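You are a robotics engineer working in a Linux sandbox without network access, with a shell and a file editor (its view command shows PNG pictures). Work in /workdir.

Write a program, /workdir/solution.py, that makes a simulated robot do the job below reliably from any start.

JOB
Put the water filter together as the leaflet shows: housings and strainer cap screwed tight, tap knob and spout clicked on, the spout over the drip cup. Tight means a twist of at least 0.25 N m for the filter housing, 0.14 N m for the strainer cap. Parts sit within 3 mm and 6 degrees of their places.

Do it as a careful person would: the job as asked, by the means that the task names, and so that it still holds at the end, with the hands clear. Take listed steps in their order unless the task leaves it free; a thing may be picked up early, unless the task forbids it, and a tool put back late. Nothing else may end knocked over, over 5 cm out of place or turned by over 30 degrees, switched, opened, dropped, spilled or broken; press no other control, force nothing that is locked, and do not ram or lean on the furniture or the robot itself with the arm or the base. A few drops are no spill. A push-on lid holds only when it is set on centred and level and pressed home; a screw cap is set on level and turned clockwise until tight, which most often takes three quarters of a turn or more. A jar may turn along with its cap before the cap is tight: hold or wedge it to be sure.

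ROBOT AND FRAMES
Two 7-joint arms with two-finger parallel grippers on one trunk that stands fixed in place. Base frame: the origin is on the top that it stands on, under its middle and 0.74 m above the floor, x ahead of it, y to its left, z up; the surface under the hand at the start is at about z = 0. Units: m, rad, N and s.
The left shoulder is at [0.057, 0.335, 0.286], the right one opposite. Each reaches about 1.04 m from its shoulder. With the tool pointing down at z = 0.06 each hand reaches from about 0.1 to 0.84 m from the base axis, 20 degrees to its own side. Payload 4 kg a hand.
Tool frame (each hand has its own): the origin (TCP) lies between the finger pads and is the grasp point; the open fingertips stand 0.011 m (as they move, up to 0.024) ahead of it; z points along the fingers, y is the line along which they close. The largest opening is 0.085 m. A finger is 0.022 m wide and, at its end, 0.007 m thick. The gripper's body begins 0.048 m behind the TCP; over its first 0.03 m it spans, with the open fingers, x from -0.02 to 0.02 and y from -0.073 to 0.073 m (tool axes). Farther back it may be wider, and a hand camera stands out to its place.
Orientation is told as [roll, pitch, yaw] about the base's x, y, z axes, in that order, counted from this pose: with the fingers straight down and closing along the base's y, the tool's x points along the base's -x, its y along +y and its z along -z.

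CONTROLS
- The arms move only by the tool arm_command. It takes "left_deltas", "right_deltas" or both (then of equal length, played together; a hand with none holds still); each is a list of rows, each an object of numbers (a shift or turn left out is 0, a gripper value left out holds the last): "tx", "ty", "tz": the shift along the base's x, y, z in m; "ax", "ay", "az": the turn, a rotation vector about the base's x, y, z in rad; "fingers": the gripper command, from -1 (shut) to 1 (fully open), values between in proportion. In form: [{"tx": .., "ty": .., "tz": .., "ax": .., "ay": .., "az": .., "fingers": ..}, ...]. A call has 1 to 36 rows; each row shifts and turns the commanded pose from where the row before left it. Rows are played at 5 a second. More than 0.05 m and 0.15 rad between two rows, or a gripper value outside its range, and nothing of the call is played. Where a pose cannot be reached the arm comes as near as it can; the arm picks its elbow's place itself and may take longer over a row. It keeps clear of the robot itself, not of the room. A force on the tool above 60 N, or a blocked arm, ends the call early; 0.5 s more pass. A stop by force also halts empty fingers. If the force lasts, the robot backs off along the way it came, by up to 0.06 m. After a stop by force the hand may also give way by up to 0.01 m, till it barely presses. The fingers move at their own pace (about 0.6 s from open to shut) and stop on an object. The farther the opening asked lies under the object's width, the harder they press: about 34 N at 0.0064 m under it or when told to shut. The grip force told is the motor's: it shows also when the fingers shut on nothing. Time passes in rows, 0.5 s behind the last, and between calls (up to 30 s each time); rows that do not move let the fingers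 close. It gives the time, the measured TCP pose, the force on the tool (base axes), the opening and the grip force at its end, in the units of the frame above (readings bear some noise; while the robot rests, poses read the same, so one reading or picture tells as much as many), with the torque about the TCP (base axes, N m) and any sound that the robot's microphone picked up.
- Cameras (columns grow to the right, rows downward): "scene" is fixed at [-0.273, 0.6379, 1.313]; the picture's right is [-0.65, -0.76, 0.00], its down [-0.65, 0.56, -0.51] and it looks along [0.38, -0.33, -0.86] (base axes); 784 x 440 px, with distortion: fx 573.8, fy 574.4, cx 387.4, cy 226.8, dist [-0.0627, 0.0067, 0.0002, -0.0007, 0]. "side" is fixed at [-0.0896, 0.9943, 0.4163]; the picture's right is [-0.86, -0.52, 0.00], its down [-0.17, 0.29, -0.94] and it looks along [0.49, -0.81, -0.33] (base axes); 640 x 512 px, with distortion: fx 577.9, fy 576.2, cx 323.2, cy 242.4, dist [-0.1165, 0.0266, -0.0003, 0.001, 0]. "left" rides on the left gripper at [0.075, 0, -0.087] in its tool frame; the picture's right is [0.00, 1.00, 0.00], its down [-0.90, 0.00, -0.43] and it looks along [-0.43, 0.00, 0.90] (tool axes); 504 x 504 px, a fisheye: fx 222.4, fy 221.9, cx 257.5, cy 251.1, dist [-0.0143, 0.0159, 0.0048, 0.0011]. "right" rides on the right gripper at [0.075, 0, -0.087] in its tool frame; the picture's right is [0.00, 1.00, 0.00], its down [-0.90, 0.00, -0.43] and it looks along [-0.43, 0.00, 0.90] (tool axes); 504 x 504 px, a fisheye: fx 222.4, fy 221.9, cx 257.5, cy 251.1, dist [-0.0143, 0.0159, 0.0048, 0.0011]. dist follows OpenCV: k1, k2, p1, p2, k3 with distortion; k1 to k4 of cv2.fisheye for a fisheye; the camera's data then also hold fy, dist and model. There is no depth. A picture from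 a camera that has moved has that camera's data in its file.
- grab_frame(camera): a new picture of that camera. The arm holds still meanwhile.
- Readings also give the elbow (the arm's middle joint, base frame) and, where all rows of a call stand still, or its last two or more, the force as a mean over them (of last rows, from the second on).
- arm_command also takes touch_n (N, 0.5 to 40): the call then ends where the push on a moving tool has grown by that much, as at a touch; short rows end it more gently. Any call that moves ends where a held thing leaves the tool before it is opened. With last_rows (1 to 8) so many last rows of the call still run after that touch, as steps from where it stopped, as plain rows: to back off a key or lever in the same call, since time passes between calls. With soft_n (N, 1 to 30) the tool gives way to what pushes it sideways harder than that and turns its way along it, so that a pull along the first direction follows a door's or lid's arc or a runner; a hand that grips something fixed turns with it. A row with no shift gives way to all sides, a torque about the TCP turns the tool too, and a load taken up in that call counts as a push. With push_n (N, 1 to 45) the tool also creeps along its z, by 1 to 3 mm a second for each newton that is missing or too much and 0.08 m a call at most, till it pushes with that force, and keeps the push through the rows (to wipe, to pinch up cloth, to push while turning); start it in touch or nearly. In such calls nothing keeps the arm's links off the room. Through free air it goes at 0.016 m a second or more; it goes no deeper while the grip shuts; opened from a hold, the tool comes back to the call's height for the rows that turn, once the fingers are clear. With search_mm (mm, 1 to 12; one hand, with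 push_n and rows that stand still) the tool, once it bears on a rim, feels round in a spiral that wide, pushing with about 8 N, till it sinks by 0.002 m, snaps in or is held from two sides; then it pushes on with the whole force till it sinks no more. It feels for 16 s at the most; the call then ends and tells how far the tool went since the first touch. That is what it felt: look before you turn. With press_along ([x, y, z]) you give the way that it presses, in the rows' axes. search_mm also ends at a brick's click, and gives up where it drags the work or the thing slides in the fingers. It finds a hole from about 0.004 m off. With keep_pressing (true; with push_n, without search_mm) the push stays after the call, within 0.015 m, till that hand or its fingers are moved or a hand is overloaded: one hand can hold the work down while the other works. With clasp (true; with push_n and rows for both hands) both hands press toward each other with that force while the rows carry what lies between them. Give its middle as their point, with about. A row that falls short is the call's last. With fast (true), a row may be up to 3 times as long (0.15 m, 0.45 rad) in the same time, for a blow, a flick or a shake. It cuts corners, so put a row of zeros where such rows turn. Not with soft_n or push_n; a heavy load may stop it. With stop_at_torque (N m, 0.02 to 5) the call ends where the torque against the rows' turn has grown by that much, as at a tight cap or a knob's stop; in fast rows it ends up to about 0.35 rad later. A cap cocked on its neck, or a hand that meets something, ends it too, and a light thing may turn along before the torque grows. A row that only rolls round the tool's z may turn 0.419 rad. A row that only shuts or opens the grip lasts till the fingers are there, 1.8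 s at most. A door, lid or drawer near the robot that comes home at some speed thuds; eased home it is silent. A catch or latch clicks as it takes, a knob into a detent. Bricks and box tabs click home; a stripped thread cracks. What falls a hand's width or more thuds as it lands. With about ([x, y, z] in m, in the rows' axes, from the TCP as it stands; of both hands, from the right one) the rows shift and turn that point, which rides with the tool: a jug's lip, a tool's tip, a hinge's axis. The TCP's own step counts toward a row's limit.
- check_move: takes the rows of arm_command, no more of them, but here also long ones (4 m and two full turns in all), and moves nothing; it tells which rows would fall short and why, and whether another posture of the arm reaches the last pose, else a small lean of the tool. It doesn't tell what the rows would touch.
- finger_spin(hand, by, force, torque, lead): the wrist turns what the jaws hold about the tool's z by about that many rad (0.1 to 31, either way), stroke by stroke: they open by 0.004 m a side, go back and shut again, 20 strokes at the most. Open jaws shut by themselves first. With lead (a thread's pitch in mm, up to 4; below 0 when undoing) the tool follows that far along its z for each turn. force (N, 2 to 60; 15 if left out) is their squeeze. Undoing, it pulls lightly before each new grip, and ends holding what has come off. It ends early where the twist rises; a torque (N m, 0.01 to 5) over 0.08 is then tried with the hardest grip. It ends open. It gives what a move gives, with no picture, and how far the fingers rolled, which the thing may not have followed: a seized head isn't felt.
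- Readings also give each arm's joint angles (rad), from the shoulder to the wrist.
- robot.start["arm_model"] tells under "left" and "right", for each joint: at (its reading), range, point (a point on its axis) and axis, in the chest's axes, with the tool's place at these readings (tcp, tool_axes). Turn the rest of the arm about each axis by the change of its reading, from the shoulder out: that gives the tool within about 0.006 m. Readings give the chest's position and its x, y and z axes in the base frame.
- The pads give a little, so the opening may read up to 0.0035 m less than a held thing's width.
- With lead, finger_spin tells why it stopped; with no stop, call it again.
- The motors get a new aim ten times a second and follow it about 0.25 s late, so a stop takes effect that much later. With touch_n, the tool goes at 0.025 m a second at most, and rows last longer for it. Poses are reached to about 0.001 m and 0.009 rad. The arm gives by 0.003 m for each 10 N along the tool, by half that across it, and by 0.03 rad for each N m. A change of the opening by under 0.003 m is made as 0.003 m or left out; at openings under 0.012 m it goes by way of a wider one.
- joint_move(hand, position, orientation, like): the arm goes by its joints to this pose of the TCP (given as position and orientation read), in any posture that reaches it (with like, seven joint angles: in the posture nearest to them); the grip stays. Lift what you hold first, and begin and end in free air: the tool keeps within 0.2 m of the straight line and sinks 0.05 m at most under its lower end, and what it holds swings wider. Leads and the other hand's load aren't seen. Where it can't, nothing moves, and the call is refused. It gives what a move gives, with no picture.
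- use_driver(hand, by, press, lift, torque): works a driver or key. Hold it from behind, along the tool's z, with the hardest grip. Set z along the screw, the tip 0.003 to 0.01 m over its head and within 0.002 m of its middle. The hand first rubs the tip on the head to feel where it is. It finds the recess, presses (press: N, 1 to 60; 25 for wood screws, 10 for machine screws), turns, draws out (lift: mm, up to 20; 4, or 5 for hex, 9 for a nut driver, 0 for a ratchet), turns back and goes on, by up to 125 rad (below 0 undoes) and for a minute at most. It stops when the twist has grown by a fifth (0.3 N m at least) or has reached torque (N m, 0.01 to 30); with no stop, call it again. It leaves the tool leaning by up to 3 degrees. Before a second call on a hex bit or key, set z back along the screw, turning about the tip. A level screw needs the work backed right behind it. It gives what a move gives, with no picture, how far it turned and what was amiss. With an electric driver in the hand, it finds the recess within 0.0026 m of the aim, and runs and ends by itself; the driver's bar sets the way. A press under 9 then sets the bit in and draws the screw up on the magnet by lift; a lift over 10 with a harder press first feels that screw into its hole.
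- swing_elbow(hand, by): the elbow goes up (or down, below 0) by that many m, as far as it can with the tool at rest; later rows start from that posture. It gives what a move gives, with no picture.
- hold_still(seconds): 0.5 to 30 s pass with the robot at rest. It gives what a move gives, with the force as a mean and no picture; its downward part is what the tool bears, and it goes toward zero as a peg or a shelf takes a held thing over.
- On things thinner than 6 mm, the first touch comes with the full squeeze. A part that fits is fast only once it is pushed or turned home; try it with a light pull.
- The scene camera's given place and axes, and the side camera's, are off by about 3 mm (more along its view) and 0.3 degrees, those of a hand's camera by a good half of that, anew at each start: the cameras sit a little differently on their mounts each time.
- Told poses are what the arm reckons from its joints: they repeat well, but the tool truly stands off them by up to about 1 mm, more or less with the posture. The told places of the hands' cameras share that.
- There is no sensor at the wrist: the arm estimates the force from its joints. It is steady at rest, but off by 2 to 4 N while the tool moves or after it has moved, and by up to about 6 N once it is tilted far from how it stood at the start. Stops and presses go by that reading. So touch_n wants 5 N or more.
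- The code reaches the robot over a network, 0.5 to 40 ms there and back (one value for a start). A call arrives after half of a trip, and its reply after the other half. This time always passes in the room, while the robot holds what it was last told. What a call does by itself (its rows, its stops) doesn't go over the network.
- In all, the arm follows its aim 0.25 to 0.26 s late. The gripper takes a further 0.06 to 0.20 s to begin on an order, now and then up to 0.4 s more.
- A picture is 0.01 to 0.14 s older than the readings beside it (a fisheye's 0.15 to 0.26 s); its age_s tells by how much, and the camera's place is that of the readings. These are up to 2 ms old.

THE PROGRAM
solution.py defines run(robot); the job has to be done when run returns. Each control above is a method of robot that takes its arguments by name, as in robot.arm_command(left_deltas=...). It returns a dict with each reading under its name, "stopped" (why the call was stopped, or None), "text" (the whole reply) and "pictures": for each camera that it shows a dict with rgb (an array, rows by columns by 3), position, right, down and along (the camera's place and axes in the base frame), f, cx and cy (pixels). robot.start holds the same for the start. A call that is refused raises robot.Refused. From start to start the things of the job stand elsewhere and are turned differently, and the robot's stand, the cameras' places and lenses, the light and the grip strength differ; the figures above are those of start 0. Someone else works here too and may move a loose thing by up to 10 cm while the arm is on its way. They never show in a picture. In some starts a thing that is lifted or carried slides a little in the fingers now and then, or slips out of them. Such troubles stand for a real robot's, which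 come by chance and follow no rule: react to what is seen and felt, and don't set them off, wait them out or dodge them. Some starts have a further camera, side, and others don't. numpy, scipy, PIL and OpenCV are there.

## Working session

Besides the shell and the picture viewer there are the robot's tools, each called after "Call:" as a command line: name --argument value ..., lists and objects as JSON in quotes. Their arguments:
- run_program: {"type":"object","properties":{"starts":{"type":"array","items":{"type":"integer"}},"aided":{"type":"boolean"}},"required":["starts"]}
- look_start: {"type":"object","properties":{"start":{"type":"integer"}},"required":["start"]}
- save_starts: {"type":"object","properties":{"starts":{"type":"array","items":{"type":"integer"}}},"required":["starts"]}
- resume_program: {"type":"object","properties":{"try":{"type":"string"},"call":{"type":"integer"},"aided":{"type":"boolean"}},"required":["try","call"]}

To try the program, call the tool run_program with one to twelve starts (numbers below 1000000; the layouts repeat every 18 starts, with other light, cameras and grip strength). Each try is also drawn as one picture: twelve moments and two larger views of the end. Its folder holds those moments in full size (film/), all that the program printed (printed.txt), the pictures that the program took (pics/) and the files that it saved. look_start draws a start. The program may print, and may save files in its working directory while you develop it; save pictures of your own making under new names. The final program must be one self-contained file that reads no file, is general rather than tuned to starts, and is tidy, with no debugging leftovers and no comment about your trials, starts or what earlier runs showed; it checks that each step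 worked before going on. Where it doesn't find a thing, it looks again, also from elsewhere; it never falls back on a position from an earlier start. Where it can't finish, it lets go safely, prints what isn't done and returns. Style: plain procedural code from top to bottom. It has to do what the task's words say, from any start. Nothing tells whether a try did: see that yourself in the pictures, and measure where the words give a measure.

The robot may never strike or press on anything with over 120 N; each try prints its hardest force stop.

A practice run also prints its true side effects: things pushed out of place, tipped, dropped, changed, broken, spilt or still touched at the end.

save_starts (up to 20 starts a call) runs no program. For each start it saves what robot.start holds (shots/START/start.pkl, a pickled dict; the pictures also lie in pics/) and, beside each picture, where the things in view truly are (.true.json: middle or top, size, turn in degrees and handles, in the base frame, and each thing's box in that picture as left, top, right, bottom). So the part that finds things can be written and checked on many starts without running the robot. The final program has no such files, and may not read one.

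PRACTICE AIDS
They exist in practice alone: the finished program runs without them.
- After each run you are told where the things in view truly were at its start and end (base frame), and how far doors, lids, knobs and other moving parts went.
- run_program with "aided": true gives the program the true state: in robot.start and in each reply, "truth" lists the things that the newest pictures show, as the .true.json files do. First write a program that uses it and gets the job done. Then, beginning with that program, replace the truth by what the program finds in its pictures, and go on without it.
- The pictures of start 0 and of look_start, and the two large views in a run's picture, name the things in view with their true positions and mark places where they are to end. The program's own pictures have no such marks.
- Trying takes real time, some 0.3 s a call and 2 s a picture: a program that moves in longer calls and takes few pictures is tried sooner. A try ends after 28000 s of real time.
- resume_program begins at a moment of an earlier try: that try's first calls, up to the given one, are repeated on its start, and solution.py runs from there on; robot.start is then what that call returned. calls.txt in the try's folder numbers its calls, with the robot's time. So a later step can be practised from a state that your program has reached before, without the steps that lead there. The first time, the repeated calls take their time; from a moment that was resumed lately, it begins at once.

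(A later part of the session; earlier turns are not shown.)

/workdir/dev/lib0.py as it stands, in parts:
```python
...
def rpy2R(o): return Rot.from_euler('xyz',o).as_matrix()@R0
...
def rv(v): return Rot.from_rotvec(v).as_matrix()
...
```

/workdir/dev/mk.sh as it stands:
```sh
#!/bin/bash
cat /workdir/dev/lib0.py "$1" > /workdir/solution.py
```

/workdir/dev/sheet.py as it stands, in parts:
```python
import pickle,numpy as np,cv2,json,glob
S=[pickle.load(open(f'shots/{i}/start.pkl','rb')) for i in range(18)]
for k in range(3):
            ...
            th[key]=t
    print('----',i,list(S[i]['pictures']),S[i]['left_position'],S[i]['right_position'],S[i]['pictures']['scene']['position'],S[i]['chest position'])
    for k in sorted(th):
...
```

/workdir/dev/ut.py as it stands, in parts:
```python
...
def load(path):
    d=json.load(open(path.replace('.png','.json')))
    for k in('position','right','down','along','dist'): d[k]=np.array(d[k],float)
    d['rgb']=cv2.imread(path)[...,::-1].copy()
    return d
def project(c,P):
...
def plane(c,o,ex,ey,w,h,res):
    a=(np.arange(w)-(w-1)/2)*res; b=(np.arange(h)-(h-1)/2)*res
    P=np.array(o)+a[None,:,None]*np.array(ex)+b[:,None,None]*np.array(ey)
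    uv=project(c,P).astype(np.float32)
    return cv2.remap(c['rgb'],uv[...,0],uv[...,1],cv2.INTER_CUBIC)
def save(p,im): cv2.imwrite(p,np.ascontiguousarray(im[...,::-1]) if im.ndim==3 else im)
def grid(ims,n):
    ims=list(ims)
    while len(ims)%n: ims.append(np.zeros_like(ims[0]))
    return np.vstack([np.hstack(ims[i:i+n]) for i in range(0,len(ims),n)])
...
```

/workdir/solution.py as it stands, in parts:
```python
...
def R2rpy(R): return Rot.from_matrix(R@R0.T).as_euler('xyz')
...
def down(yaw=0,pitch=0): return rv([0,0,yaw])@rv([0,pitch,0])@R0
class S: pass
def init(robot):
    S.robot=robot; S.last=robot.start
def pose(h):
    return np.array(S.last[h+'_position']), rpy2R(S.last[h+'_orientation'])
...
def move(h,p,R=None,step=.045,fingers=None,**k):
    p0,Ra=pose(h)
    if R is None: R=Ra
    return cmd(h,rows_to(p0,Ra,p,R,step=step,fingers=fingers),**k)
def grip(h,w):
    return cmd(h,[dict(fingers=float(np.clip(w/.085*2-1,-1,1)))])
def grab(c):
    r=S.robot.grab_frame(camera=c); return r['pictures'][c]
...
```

```bash
cd /workdir; python3 -c "
import sys,pickle; sys.path.insert(0,'dev')
from ut import *
o=pickle.load(open('runs/003_start0/e2.pkl','rb'))
ims=[]
for k in o:
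  for c in o[k]:
    print(k,c['position'].round(3),end='; ')
    if k!='base': ims.append(c['rgb'][20:380,60:450])
save('dev/a.png',grid(ims,4))
"
```

```text
base [0.284 0.151 0.187]; base [ 0.254 -0.04   0.186]; base [0.272 0.032 0.196]; base [0.304 0.07  0.197]; base [0.284 0.06  0.287]; base [ 0.333 -0.015  0.287]; base [0.334 0.136 0.285]; base [0.188 0.16  0.149]; base [0.188 0.061 0.15 ]; base [ 0.208 -0.039  0.148]; spout [ 0.285 -0.259  0.247]; spout [ 0.23  -0.297  0.219]; spout [ 0.227 -0.298  0.214]; spout [ 0.228 -0.297  0.214]; ring [ 0.184 -0.209  0.132]; ring [ 0.192 -0.26   0.133]; cup [ 0.484 -0.239  0.146]; housing [ 0.404 -0.344  0.275]; housing [ 0.401 -0.339  0.269]; housing [0.121 0.236 0.287]; strainer [0.392 0.614 0.217]; strainer [0.391 0.614 0.147]; cart [0.355 0.4   0.228]; cap [0.125 0.159 0.184]; 
```

View /workdir/dev/a.png

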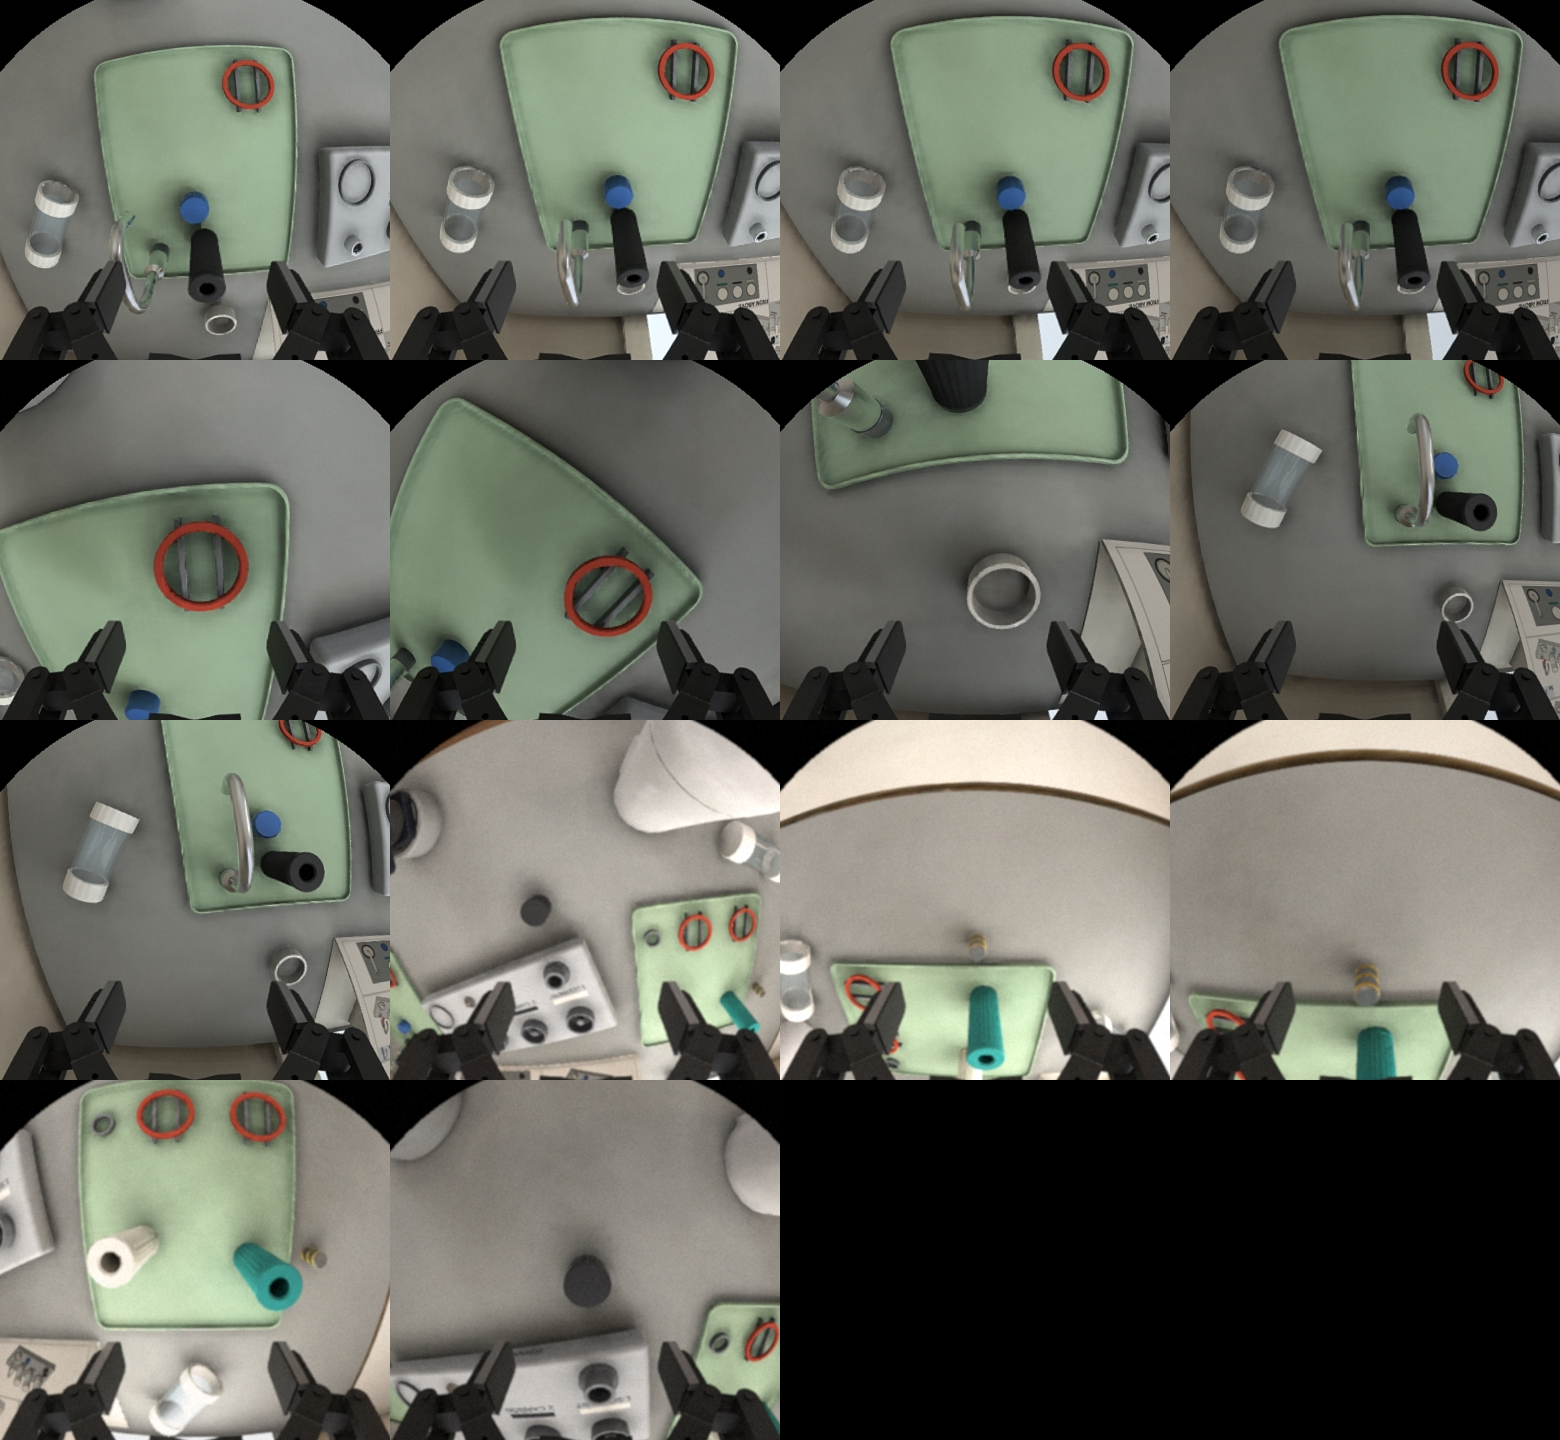

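View /workdir/runs/003_start0/film.png

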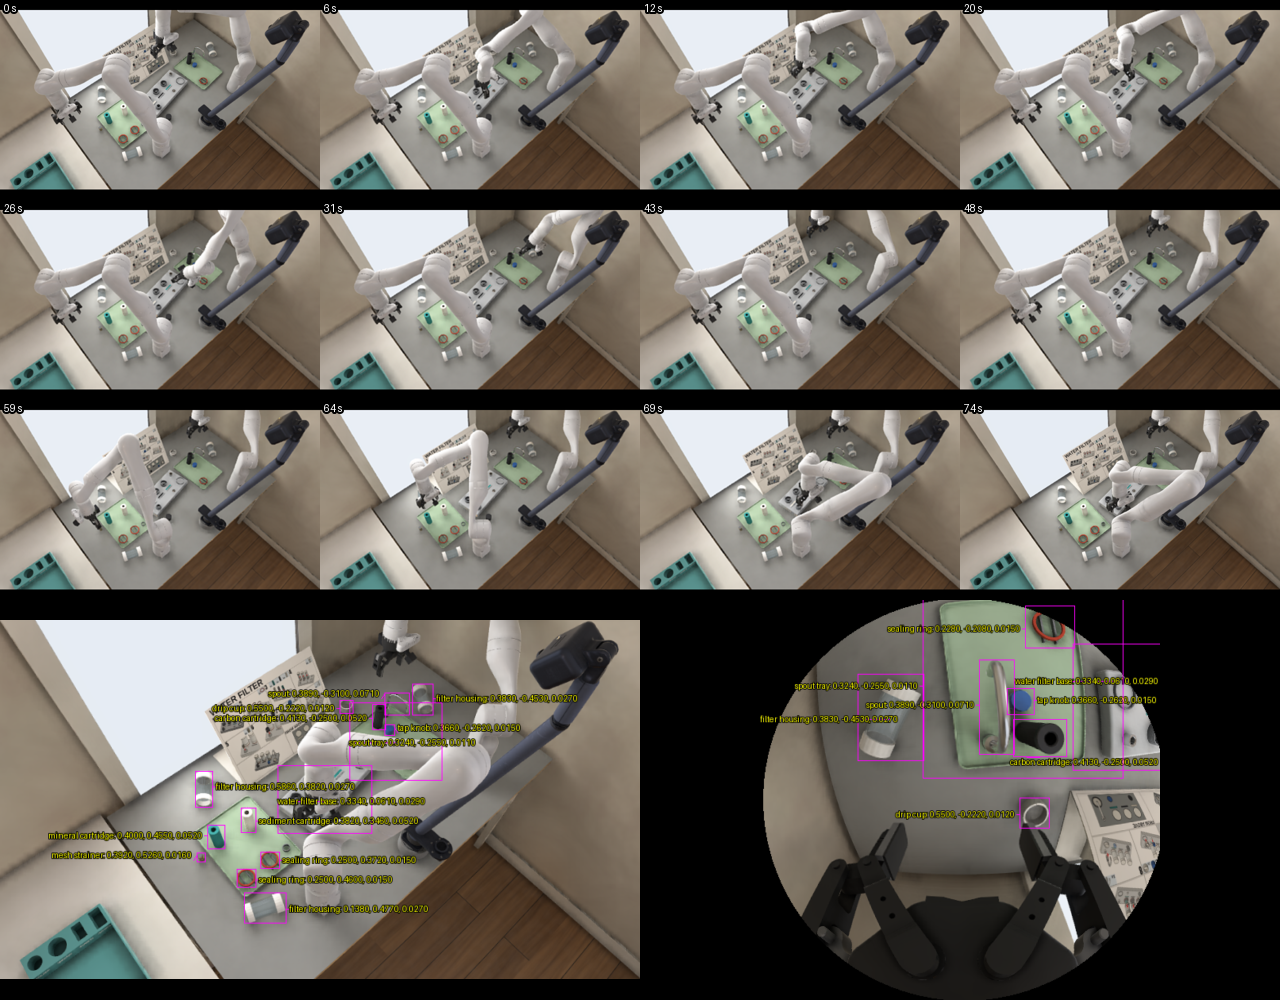

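```bash
cd /workdir
cat > dev/kin.py <<'E'
def skew_rot(axis,q):
    K=np.array([[0,-axis[2],axis[1]],[axis[2],0,-axis[0]],[-axis[1],axis[0],0]])
    q=np.asarray(q)[...,None,None]
    return np.eye(3)+np.sin(q)*K+(1-np.cos(q))*(K@K)
class Arm:
    def __init__(s,start,h):
        m=start['arm_model'][h]; o=np.array(start['chest position'])
        s.at=np.array(m['at']); s.lim=np.array(m['range']); s.pt=np.array(m['point'])+o
        s.ax=np.array(m['axis']); s.ax/=np.linalg.norm(s.ax,axis=1)[:,None]
        s.tcp=np.array(m['tcp'])+o; s.R=np.array(m['tool_axes']).T
    def fk(s,q):
        q=np.asarray(q,float); R=np.broadcast_to(np.eye(3),q.shape[:-1]+(3,3)); t=np.zeros(q.shape[:-1]+(3,)); P=[];A=[]
        for i in range(7):
            P.append(R@s.pt[i]+t); A.append(R@s.ax[i])
            R=R@skew_rot(s.ax[i],q[...,i]-s.at[i]); t=P[-1]-R@s.pt[i]
        return R@s.tcp+t,R@s.R,np.stack(P,-2),np.stack(A,-2)
    def ik(s,p,R,q0,it=60):
        q=np.array(q0,float)
        for _ in range(it):
            a,B,P,A=s.fk(q)
            e=np.r_[p-a,.3*Rot.from_matrix(R@B.T).as_rotvec()]
            J=np.vstack([np.cross(A,a-P).T,.3*A.T])
            Ji=J.T@np.linalg.inv(J@J.T+1e-4*np.eye(6))
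            d=Ji@e; d[2]+=0
            z=np.zeros(7); z[2]=-.3*q[2]
            d+=(np.eye(7)-np.linalg.pinv(J)@J)@z
            q=np.clip(q+d/max(1,abs(d).max()/.3),s.lim[:,0]+.03,s.lim[:,1]-.03)
        return q,np.linalg.norm(e)
E
cat dev/kin.py - > dev/e3.py <<'E'
def run(robot):
    init(robot)
    A={h:Arm(robot.start,h) for h in('left','right')}
    out={}
    def shot(c,name): out.setdefault(name,[]).append((grab(c),{k:v for k,v in S.last.items() if k!='pictures'}))
    def jm(h,p,R):
        q0=np.array(S.last[h+'_joint angles']); q,e=A[h].ik(np.array(p),R,q0)
        t=time.time(); t0=S.last['time']
        try:
            r=robot.joint_move(hand=h,position=list(map(float,p)),orientation=list(map(float,R2rpy(R))),like=list(map(float,q)))
        except robot.Refused as x:
            print('refused',p,q.round(2),round(e,4),x); return
        S.last=r; qq=np.array(r[h+'_joint angles'])
        print(h,p,'e',round(e,4),'q',q.round(2),'dq',(qq-q).round(3),'fkerr',(A[h].fk(qq)[0]-r[h+'_position']).round(4),'perr',(np.array(r[h+'_position'])-p).round(4),'T',round(r['time']-t0,1),round(time.time()-t,1),r['stopped'])
        return r
    r=jm('right',[.35,-.1,.3],down()); print(r['text'][:200])
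    jm('left',[.3,.62,.2],down(.55)); shot('side','hand')
    jm('left',[.3,.62,.2],down(.55+1.57)); shot('side','hand')
    grip('left',0.0); shot('side','hand'); shot('left','fing')
    grip('left',0.034); shot('side','hand'); shot('left','fing')
    grip('left',0.054); shot('side','hand'); shot('left','fing')
    grip('left',0.085); shot('left','fing')
    jm('left',[.4,.4,.3],down(.5))
    for p,y,pi in [([.2,0,.3],0,0),([.15,-.05,.25],0.,.3),([.15,-.1,.25],1.5,0),([.25,-.1,.25],3.14,.0),([.25,.1,.25],2.5,.0)]:
        jm('right',p,down(y,pi)); shot('right','pole')
    jm('right',[.35,-.3,.3],down())
    shot('right','wall')
    q0=S.last['right_joint angles']
    for d in [[0,0,-.12],[0,0,.12],[0,.1,0],[0,-.1,0]]:
        r=move('right',pose('right')[0]+d); print(d,np.round(r['right_joint angles'],2))
    def chk(h,**k):
        r=robot.check_move(**k); print({a:b for a,b in r.items() if a not in('truth','pictures')})
    chk('right',right_deltas=[dict(tx=-.2,ty=.3),dict(tz=-.2),dict(tx=-.12)])
    chk('right',right_deltas=[dict(ty=-.35)])
    chk('right',right_deltas=[dict(tx=-.15,tz=-.28)])
    jm('right',[.35,-.75,.3],down())
    jm('right',[.35,-.3,.3],down())
    pickle.dump(out,open('e3.pkl','wb'))
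E
dev/mk.sh dev/e3.py; sed -i "s/    jm('right',\[.35,-.75,.3\],down())//" solution.py
```

```text
(no output)
```

Call:
run_program --starts '[0]' --aided true

```text
start 0: the program ran to its end; ended at 46 s after 37 calls; force stops 0; side effects: none; picture: runs/004_start0/film.png
truly, at the start (base frame, m): water filter base middle [0.334, 0.061, 0.029], turned -79.0 degrees; sealing ring middle [0.25, 0.46, 0.015], turned -90.0 degrees; sediment cartridge middle [0.382, 0.346, 0.052], turned -55.0 degrees; sealing ring middle [0.25, 0.372, 0.015], turned -90.0 degrees; carbon cartridge middle [0.413, -0.25, 0.052], turned 2.0 degrees; sealing ring middle [0.228, -0.208, 0.015], turned -85.0 degrees; mineral cartridge middle [0.4, 0.455, 0.052], turned -56.0 degrees; mesh strainer middle [0.392, 0.526, 0.016], turned -93.0 degrees; drip cup middle [0.55, -0.222, 0.012], turned 90.0 degrees; filter housing middle [0.586, 0.382, 0.027], turned -34.0 degrees; filter housing middle [0.138, 0.477, 0.027], turned -111.0 degrees; filter housing middle [0.383, -0.453, 0.027], turned -33.0 degrees; strainer cap middle [0.179, 0.16, 0.015], turned 72.0 degrees; spout middle [0.389, -0.31, 0.071], turned -85.0 degrees; tap knob middle [0.366, -0.262, 0.015], turned 9.0 degrees; water filter leaflet middle [0.603, 0.064, 0.133], turned -89.0 degrees
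truly, at the end (base frame, m): water filter base middle [0.334, 0.061, 0.029], turned -79.0 degrees; sealing ring middle [0.25, 0.46, 0.015], turned -90.0 degrees; sediment cartridge middle [0.382, 0.346, 0.052], turned -55.0 degrees; sealing ring middle [0.25, 0.372, 0.015], turned -90.0 degrees; carbon cartridge middle [0.413, -0.25, 0.052], turned 2.0 degrees; sealing ring middle [0.228, -0.208, 0.015], turned -85.0 degrees; mineral cartridge middle [0.4, 0.455, 0.052], turned -56.0 degrees; mesh strainer middle [0.392, 0.526, 0.016], turned -93.0 degrees; drip cup middle [0.55, -0.222, 0.012], turned 90.0 degrees; filter housing middle [0.586, 0.382, 0.027], turned -34.0 degrees; filter housing middle [0.138, 0.477, 0.027], turned -111.0 degrees; filter housing middle [0.383, -0.453, 0.027], turned -33.0 degrees; strainer cap middle [0.179, 0.16, 0.015], turned 72.0 degrees; spout middle [0.389, -0.31, 0.071], turned -85.0 degrees; tap knob middle [0.366, -0.262, 0.015], turned 9.0 degrees; spout tray middle [0.324, -0.255, 0.011], turned -85.0 degrees
 2.2 1.7 None
right [0.15, -0.05, 0.25] e 0.0 q [ 0.99  0.15 -0.    1.95 -0.27  1.23  2.26] dq [-0.029 -0.    -0.033  0.001  0.006 -0.006 -0.005] fkerr [ 0.0003 -0.0005 -0.0005] perr [0.0003 0.0004 0.    ] T 1.5 1.2 None
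right [0.15, -0.1, 0.25] e 0.1199 q [ 1.39 -0.08  0.18  2.13  0.02  1.09  3.02] dq [ 1.166 -0.208  0.934  0.022  0.267  0.045  0.037] fkerr [ 0.0001 -0.0003 -0.0002] perr [-0.0001 -0.0001  0.    ] T 4.8 3.5 None
refused [0.25, -0.1, 0.25] [ 3.02 -1.46  0.55  1.85  0.89  2.01  3.02] 0.3663 it found no way there; nothing moved
right [0.25, 0.1, 0.25] e 0.3395 q [ 3.02 -1.29  0.99  1.74  1.17  2.01  3.02] dq [-1.184  1.932  0.194 -0.219  1.379 -3.401 -1.137] fkerr [-0.      0.0004  0.0001] perr [0.0001 0.0002 0.0004] T 8.0 8.4 None
right [0.35, -0.3, 0.3] e 0.0 q [ 1.67  0.29  1.93  1.93  2.86 -1.33  0.34] dq [-0.044  0.036 -0.007 -0.003 -0.03  -0.02   0.047] fkerr [-0.0005  0.     -0.0004] perr [0.0001 0.0003 0.0003] T 5.1 4.1 None
[0, 0, -0.12] [ 1.23  0.39  1.47  2.2   2.66 -0.96  0.52]
[0, 0, 0.12] [ 1.67  0.31  1.95  1.93  2.85 -1.33  0.36]
[0, 0.1, 0] [ 1.72  0.46  1.83  1.87  2.7  -1.41  0.21]
[0, -0.1, 0] [ 1.65  0.31  1.93  1.93  2.84 -1.33  0.37]
{'stopped': None, 'text': "right hand would fall short: row 3 (row 3: the arm would meet the robot's body; short by 0.06 m and 0.0 rad; no clear posture reaches the last pose from here; it does with the tool turned by [-0.524, 0.0, 0.0] rad about the base axes)", 'right hand would fall short': "row 3 (row 3: the arm would meet the robot's body; short by 0.06 m and 0.0 rad; no clear posture reaches the last pose from here; it does with the tool turned by [-0.524, 0.0, 0.0] rad about the base axes)"}
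{'stopped': None, 'text': 'every row is in reach', 'every row is in reach': ''}
{'stopped': None, 'text': 'right hand would fall short: row 1 (row 1: joint 4 at its end (1 is at the shoulder); short by 0.123 m and 0.0 rad; no clear posture reaches the last pose from here; it does with the tool turned by [-0.367, 0.367, 0.0] rad about the base axes)', 'right hand would fall short': 'row 1 (row 1: joint 4 at its end (1 is at the shoulder); short by 0.123 m and 0.0 rad; no clear posture reaches the last pose from here; it does with the tool turned by [-0.367, 0.367, 0.0] rad about the base axes)'}
right [0.35, -0.3, 0.3] e 0.0 q [ 1.67  0.29  1.93  1.93  2.86 -1.33  0.34] dq [-0.032  0.031  0.002  0.    -0.029 -0.011  0.037] fkerr [0.0006 0.0002 0.0001] perr [ 0.0002 -0.0001 -0.0002] T 0.8 0.6 None
```

```bash
cd /workdir; head -12 runs/004_start0/printed.txt | cut -c1-260 | grep -v "^left_\|^time"; python3 -c "
import sys,pickle; sys.path.insert(0,'dev')
from ut import *
o=pickle.load(open('runs/004_start0/e3.pkl','rb'))
ims=[cv2.resize(c['rgb'][0:400,0:330],None,fx=1.2,fy=1.2,interpolation=cv2.INTER_CUBIC) for c,s in o['hand'][:4]]
a=np.hstack(ims)
b=grid([cv2.resize(c['rgb'],(396,396),interpolation=cv2.INTER_AREA) for c,s in o['pole'][:3]+o['wall']+o['fing']],4)
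save('dev/a.png',np.vstack([a,b]))
"
```

```text
right [0.35, -0.1, 0.3] e 0.0 q [0.67 0.17 0.   1.7  0.   1.28 2.47] dq [-0.023 -0.001 -0.026  0.002  0.003 -0.004 -0.007] fkerr [ 0.0003  0.0005 -0.0004] perr [-0.0002 -0.0003  0.0004] T 2.2 1.8 None
left [0.3, 0.62, 0.2] e 0.0 q [-0.88  0.29  0.    1.89 -0.    0.96 -2.81] dq [ 0.042  0.     0.056  0.001 -0.024  0.002  0.028] fkerr [ 0.0006 -0.0006 -0.0002] perr [-0.0002  0.0002 -0.0001] T 2.0 1.6 None
left [0.3, 0.62, 0.2] e 0.1589 q [ 0.07  0.7   1.53  1.93 -0.74  1.28 -3.02] dq [-0.173  0.632  0.627 -0.005 -0.367  0.735 -0.036] fkerr [0.0002 0.     0.0001] perr [0.     0.0002 0.0002] T 6.0 5.3 None
left [0.4, 0.4, 0.3] e 0.1154 q [-0.05  0.11  0.18  1.77 -0.02  1.27 -3.02] dq [ 1.009  0.301  1.44   0.023 -0.393  0.122  0.128] fkerr [ 0.0002 -0.0006 -0.0001] perr [ 0.0003  0.0001 -0.0003] T 3.4 4.2 None
right [0.2, 0, 0.3] e 0.0 q [ 1.17  0.14 -0.    1.73  0.    1.27  1.98] dq [-0.045  0.001 -0.054  0.     0.009 -0.004 -0.013] fkerr [-0.0001 -0.0001 -0.0005] perr [-0.0001  0.0005  0.    ] T 2.2 1.7 None
```

View /workdir/dev/a.png

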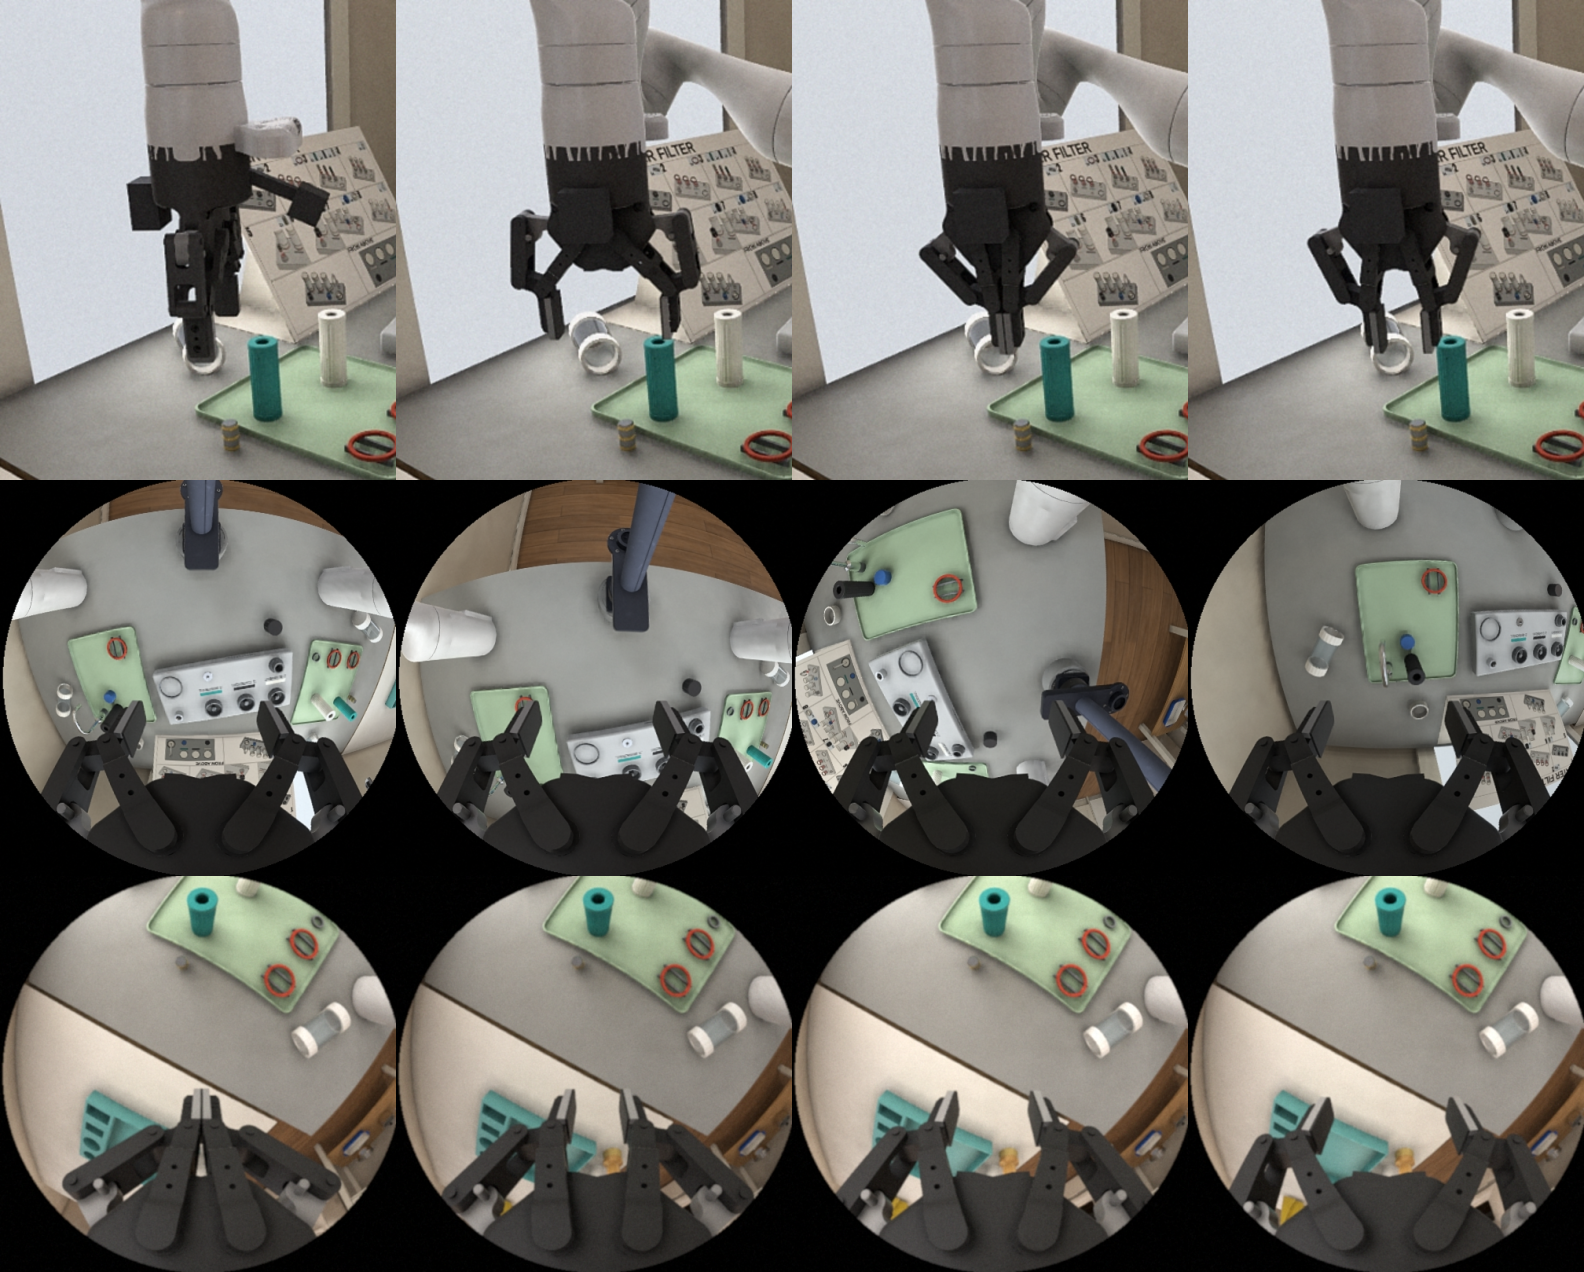

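```bash
cd /workdir; cat > dev/m1.py <<'E'
import sys,pickle; sys.path.insert(0,'dev')
from ut import *
from lib0 import *
o=pickle.load(open('runs/004_start0/e3.pkl','rb'))
def gridded(im,res,c0,r0,step=.02):
    h,w=im.shape[:2]; im=np.clip(im*1.5,0,255).astype(np.uint8)
    for k in range(-40,41):
        x=int(round((w-1)/2+(k*step-c0)/res)); y=int(round((h-1)/2+(k*step-r0)/res))
        if 0<=x<w: im[::4,x]=(255,0,0); cv2.putText(im,str(round(k*step*100)),(x-6,10),0,.35,(0,0,255))
        if 0<=y<h: im[y,::4]=(255,0,0); cv2.putText(im,str(round(k*step*100)),(0,y),0,.35,(0,0,255))
    return im
ims=[]
for i,(c,s) in enumerate(o['hand'][:4]):
    p=np.array(s['left_position']);R=rpy2R(s['left_orientation'])
    ex=R[:,0] if i==0 else R[:,1]
    ims.append(gridded(plane(c,p-.085*R[:,2],ex,R[:,2],390,440,.0006),.0006,0,-.085))
top=np.hstack(ims)
S_=[pickle.load(open(f'shots/{i}/start.pkl','rb')) for i in (0,4,7)]
ims=[]
for s,n,ex in[(S_[0],'side',[1,0,0]),(S_[1],'side',[1,0,0]),(S_[2],'side',[1,0,0])]:
    c=s['pictures'][n]; print(c['position'])
    ims.append(gridded(plane(c,[0,0,.15],ex,[0,0,-1],390,440,.0008),.0008,0,-.15))
c=o['pole'][1][0]
ims.append(gridded(plane(c,[0,0,.1],[1,0,0],[0,-1,0],390,440,.0008),.0008,0,0))
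save('dev/a.png',np.vstack([top,np.hstack(ims)]))
for i in range(18): print(i,pickle.load(open(f'shots/{i}/start.pkl','rb'))['pictures'].get('side',{}).get('position'),end='; ')
E
python3 dev/m1.py
```

```text
[-0.0896  0.9943  0.4163]
[-0.2761  0.375   0.9871]
[-0.6328  1.9046  1.3421]
0 [-0.0896  0.9943  0.4163]; 1 [-0.6766  1.4207  0.8745]; 2 [-0.2963  1.1786  1.2246]; 3 [0.5842 1.2764 1.2353]; 4 [-0.2761  0.375   0.9871]; 5 [0.5285 0.6295 0.7014]; 6 [0.3787 0.8384 0.7723]; 7 [-0.6328  1.9046  1.3421]; 8 [-0.641   1.7914  1.0154]; 9 [-0.2329  0.45    0.9452]; 10 [0.2982 0.9499 0.988 ]; 11 [ 0.3291 -0.6704  1.0009]; 12 [0.4642 0.8772 0.9345]; 13 [-0.2527 -0.7237  0.862 ]; 14 [ 0.3693 -0.71    0.9956]; 15 [0.5668 1.2126 1.1923]; 16 [-0.3911  0.768   1.5894]; 17 [-0.0959 -0.2359  1.204 ]; 
```

View /workdir/dev/a.png

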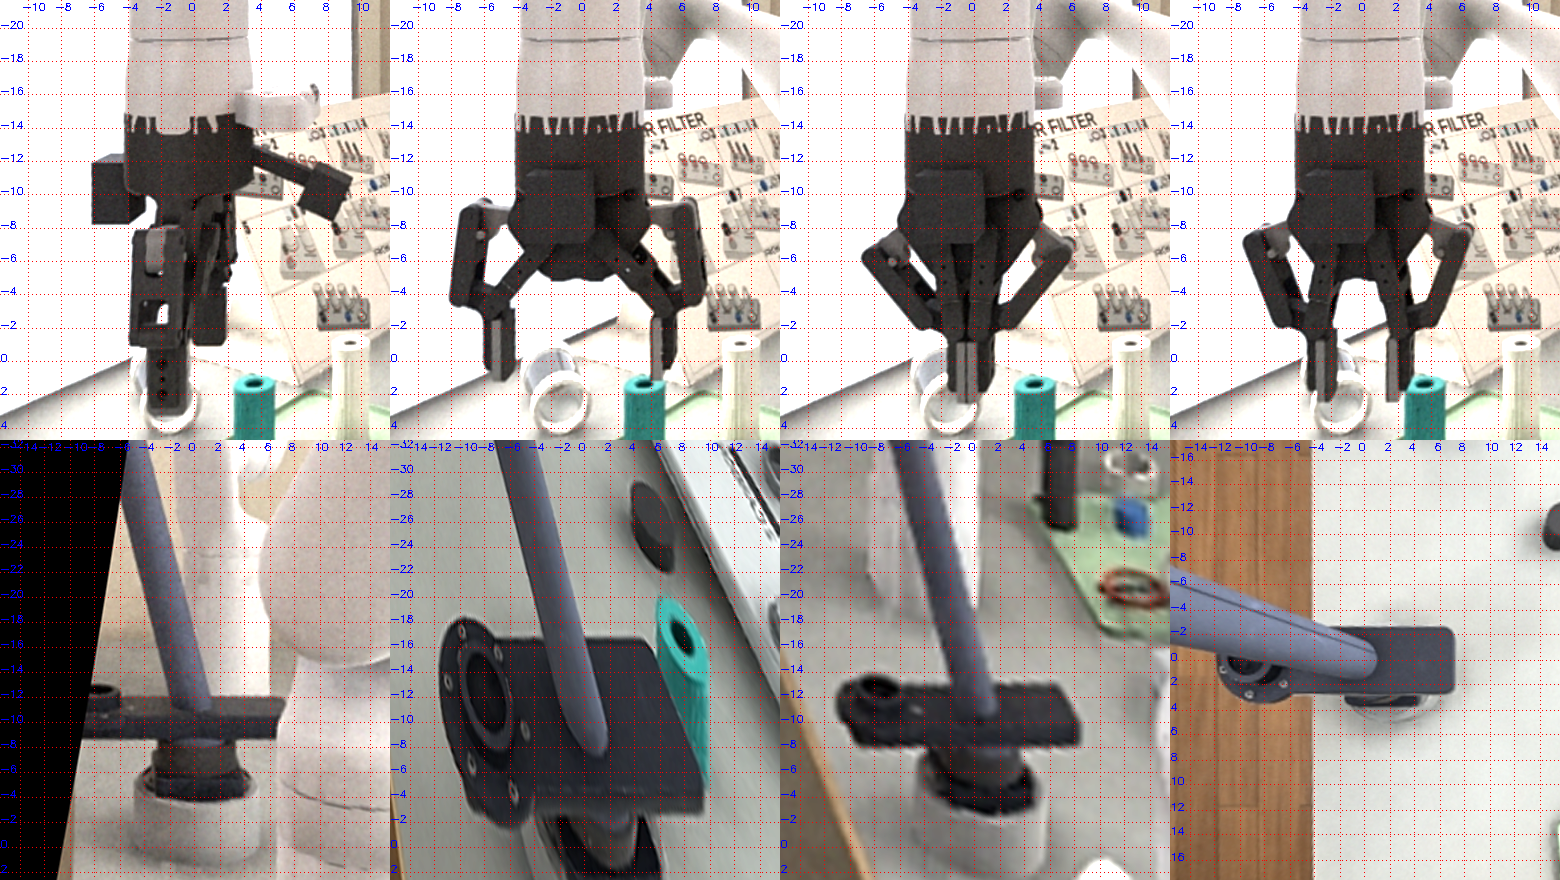

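```bash
cd /workdir
cat > dev/m2.py <<'E'
import sys,pickle; sys.path.insert(0,'dev')
from ut import *
from lib0 import *
from scipy.optimize import least_squares
from scipy.ndimage import map_coordinates as mc, gaussian_filter as gf
C=pickle.load(open('runs/003_start0/e2.pkl','rb'))['base']
for c in C: c['L']=gf(np.log(c['rgb'].astype(float)+12),(.6,.6,0))
def cam(c,x):
    A=np.array([c['right'],c['down'],c['along']]).T; d=dict(c); d['position']=c['position']+A@x[:3]; B=A@rv(x[3:6]); d['right'],d['down'],d['along']=B.T; return d
G=dict(top=.028,bu0=-.123,bp=.082,bv=-.0045,bw=.027,bh=.004,du=.041,dv=-.05,dr=.012,dz=.030,su=-.123,sv=.038,sz=.048,sr=.0225,si=.019,pr=.005,pz=.044,
  nu=-.123,nv=-.05,nz=.058,nr=.014,ni=.0095,cu=.131,cv=-.037,cr=.029,ci=.026,cz=.032,tu=.131,tv=.046,tz=.048,tr=.011,ti=.007)
keys=list(G)
def circ(u,v,z,r,n=28):
    a=np.arange(n)*2*np.pi/n; N=np.c_[np.cos(a),np.sin(a),0*a]; return np.array([u,v,z])+r*N,N
def rect(u,v,z,w,h):
    t=np.linspace(-.85,.85,10); s=np.linspace(-.4,.4,4);P=[];N=[]
    for k in(1,-1):
        P+=[[u+a*w,v+k*h,z] for a in t];N+=[[0,k,0]]*10; P+=[[u+k*w,v+a*h,z] for a in s];N+=[[k,0,0]]*4
    return np.array(P),np.array(N,float)
def model(g):
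    M=[(*rect(g['bu0']+i*g['bp'],g['bv'],g['top'],g['bw'],g['bh']),p) for i,p in enumerate([-1,1,1])]
    M+=[(*circ(g['du'],g['dv'],g['dz'],g['dr']),0)]
    for i in range(3):
        u=g['su']+i*g['bp']; M+=[(*circ(u,g['sv'],g['sz'],g['si']),1),(*circ(u,g['sv'],g['pz'],g['pr'],12),-1)]
    M+=[(*circ(g['nu'],g['nv'],g['nz'],g['ni']),1),(*circ(g['cu'],g['cv'],g['cz'],g['cr']),1),(*circ(g['tu'],g['tv'],g['tz'],g['ti']),1)]
    return np.vstack([m[0] for m in M]),np.vstack([m[1] for m in M]),np.concatenate([[m[2]]*len(m[0]) for m in M])
def world(P,x): return P@rv([0,0,x[8]]).T+[x[6],x[7],0]
x=np.r_[np.zeros(6),.334,.061,np.radians(-79),list(G.values())]; x0=x.copy()
for reach in [6,5,4,3,3,2,2,2]:
    P,N,pol=model(dict(zip(keys,x[9:]))); obs=[]
    for c in C:
        k=cam(c,x); uv=project(k,world(P,x)); n=project(k,world(P+1e-4*N,x))-uv
        T=np.cross([0,0,1],N); t=project(k,world(P+1e-4*T,x))-uv; m=np.c_[t[:,1],-t[:,0]]; m*=np.sign((m*n).sum(1))[:,None]; n=m/np.linalg.norm(m,axis=1)[:,None]
        s=np.arange(-reach,reach+.01,.1); q=uv[:,None]+s[:,None]*n[:,None]
        pr=np.stack([mc(c['L'][...,j],[q[...,1],q[...,0]],order=3) for j in range(3)],-1); pr=np.exp(pr); g=np.gradient(pr,axis=1)
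        e=np.where(pol[:,None]==0,np.linalg.norm(g,axis=-1),g[...,0]*pol[:,None]); j=e.argmax(1)
        ok=(j>0)&(j<len(s)-1)&(uv[:,1]<280)&(np.hypot(uv[:,0]-257,uv[:,1]-251)<240)&(e.max(1)>.4)
        obs.append((uv+s[j,None]*n,n,ok))
    def res(x):
        P=world(model(dict(zip(keys,x[9:])))[0],x)
        return np.concatenate([((project(cam(c,x),P)-o)*n).sum(1)[ok] for c,(o,n,ok) in zip(C,obs)]+[(x-x0)[:6]/.003,(x-x0)[6:9]/[.00005,.00005,.001],(x-x0)[9:]/.005])
    r=least_squares(res,x,loss='cauchy',f_scale=.5,x_scale=.001); x=r.x
print(np.median(abs(r.fun)),x[:9].round(4),{k:round(float(v),4) for k,v in zip(keys,x[9:])})
pickle.dump((x,keys),open('dev/basefit.pkl','wb'))
ims=[]
g=dict(zip(keys,x[9:]))
# side elevations of features from the low views
for (u,v),i in [((g['su'],g['sv']),7),((g['su']+g['bp'],g['sv']),8),((g['nu'],g['nv']),9),((g['nu'],g['nv']),8),((g['du'],g['dv']),7),((g['tu'],g['tv']),9),((g['tu'],g['tv']),8),((g['cu'],g['cv']),8)]:
    k=cam(C[i],x); o=world(np.array([u,v,.04]),x); d=o-k['position']; ex=np.cross(d,[0,0,1]); ex/=np.linalg.norm(ex)
    im=np.clip(plane(k,o,ex,[0,0,-1],390,400,.0002)*1.4,0,255).astype(np.uint8)
    for j in range(-3,4): im[::5,195+50*j]=(255,0,0); im[200+50*j,::5]=(255,0,0); cv2.putText(im,str(40-10*j),(0,200+50*j),0,.4,(0,0,255))
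    ims.append(im)
save('dev/a.png',grid(ims,4))
E
python3 dev/m2.py
```

```text
0.4001157357656139 [ 5.0000e-04 -2.7000e-03 -4.9000e-03 -1.7300e-02 -3.0000e-04  4.0000e-03
  3.3400e-01  6.1000e-02 -1.3907e+00] {'top': 0.0354, 'bu0': -0.1221, 'bp': 0.0802, 'bv': -0.0056, 'bw': 0.0262, 'bh': 0.0041, 'du': 0.039, 'dv': -0.0507, 'dr': 0.0114, 'dz': 0.0349, 'su': -0.1225, 'sv': 0.0334, 'sz': 0.053, 'sr': 0.0225, 'si': 0.0184, 'pr': 0.0042, 'pz': 0.0498, 'nu': -0.1227, 'nv': -0.0508, 'nz': 0.0555, 'nr': 0.014, 'ni': 0.0097, 'cu': 0.1299, 'cv': -0.0379, 'cr': 0.0287, 'ci': 0.026, 'cz': 0.0343, 'tu': 0.1275, 'tv': 0.0419, 'tz': 0.0525, 'tr': 0.011, 'ti': 0.0068}
```

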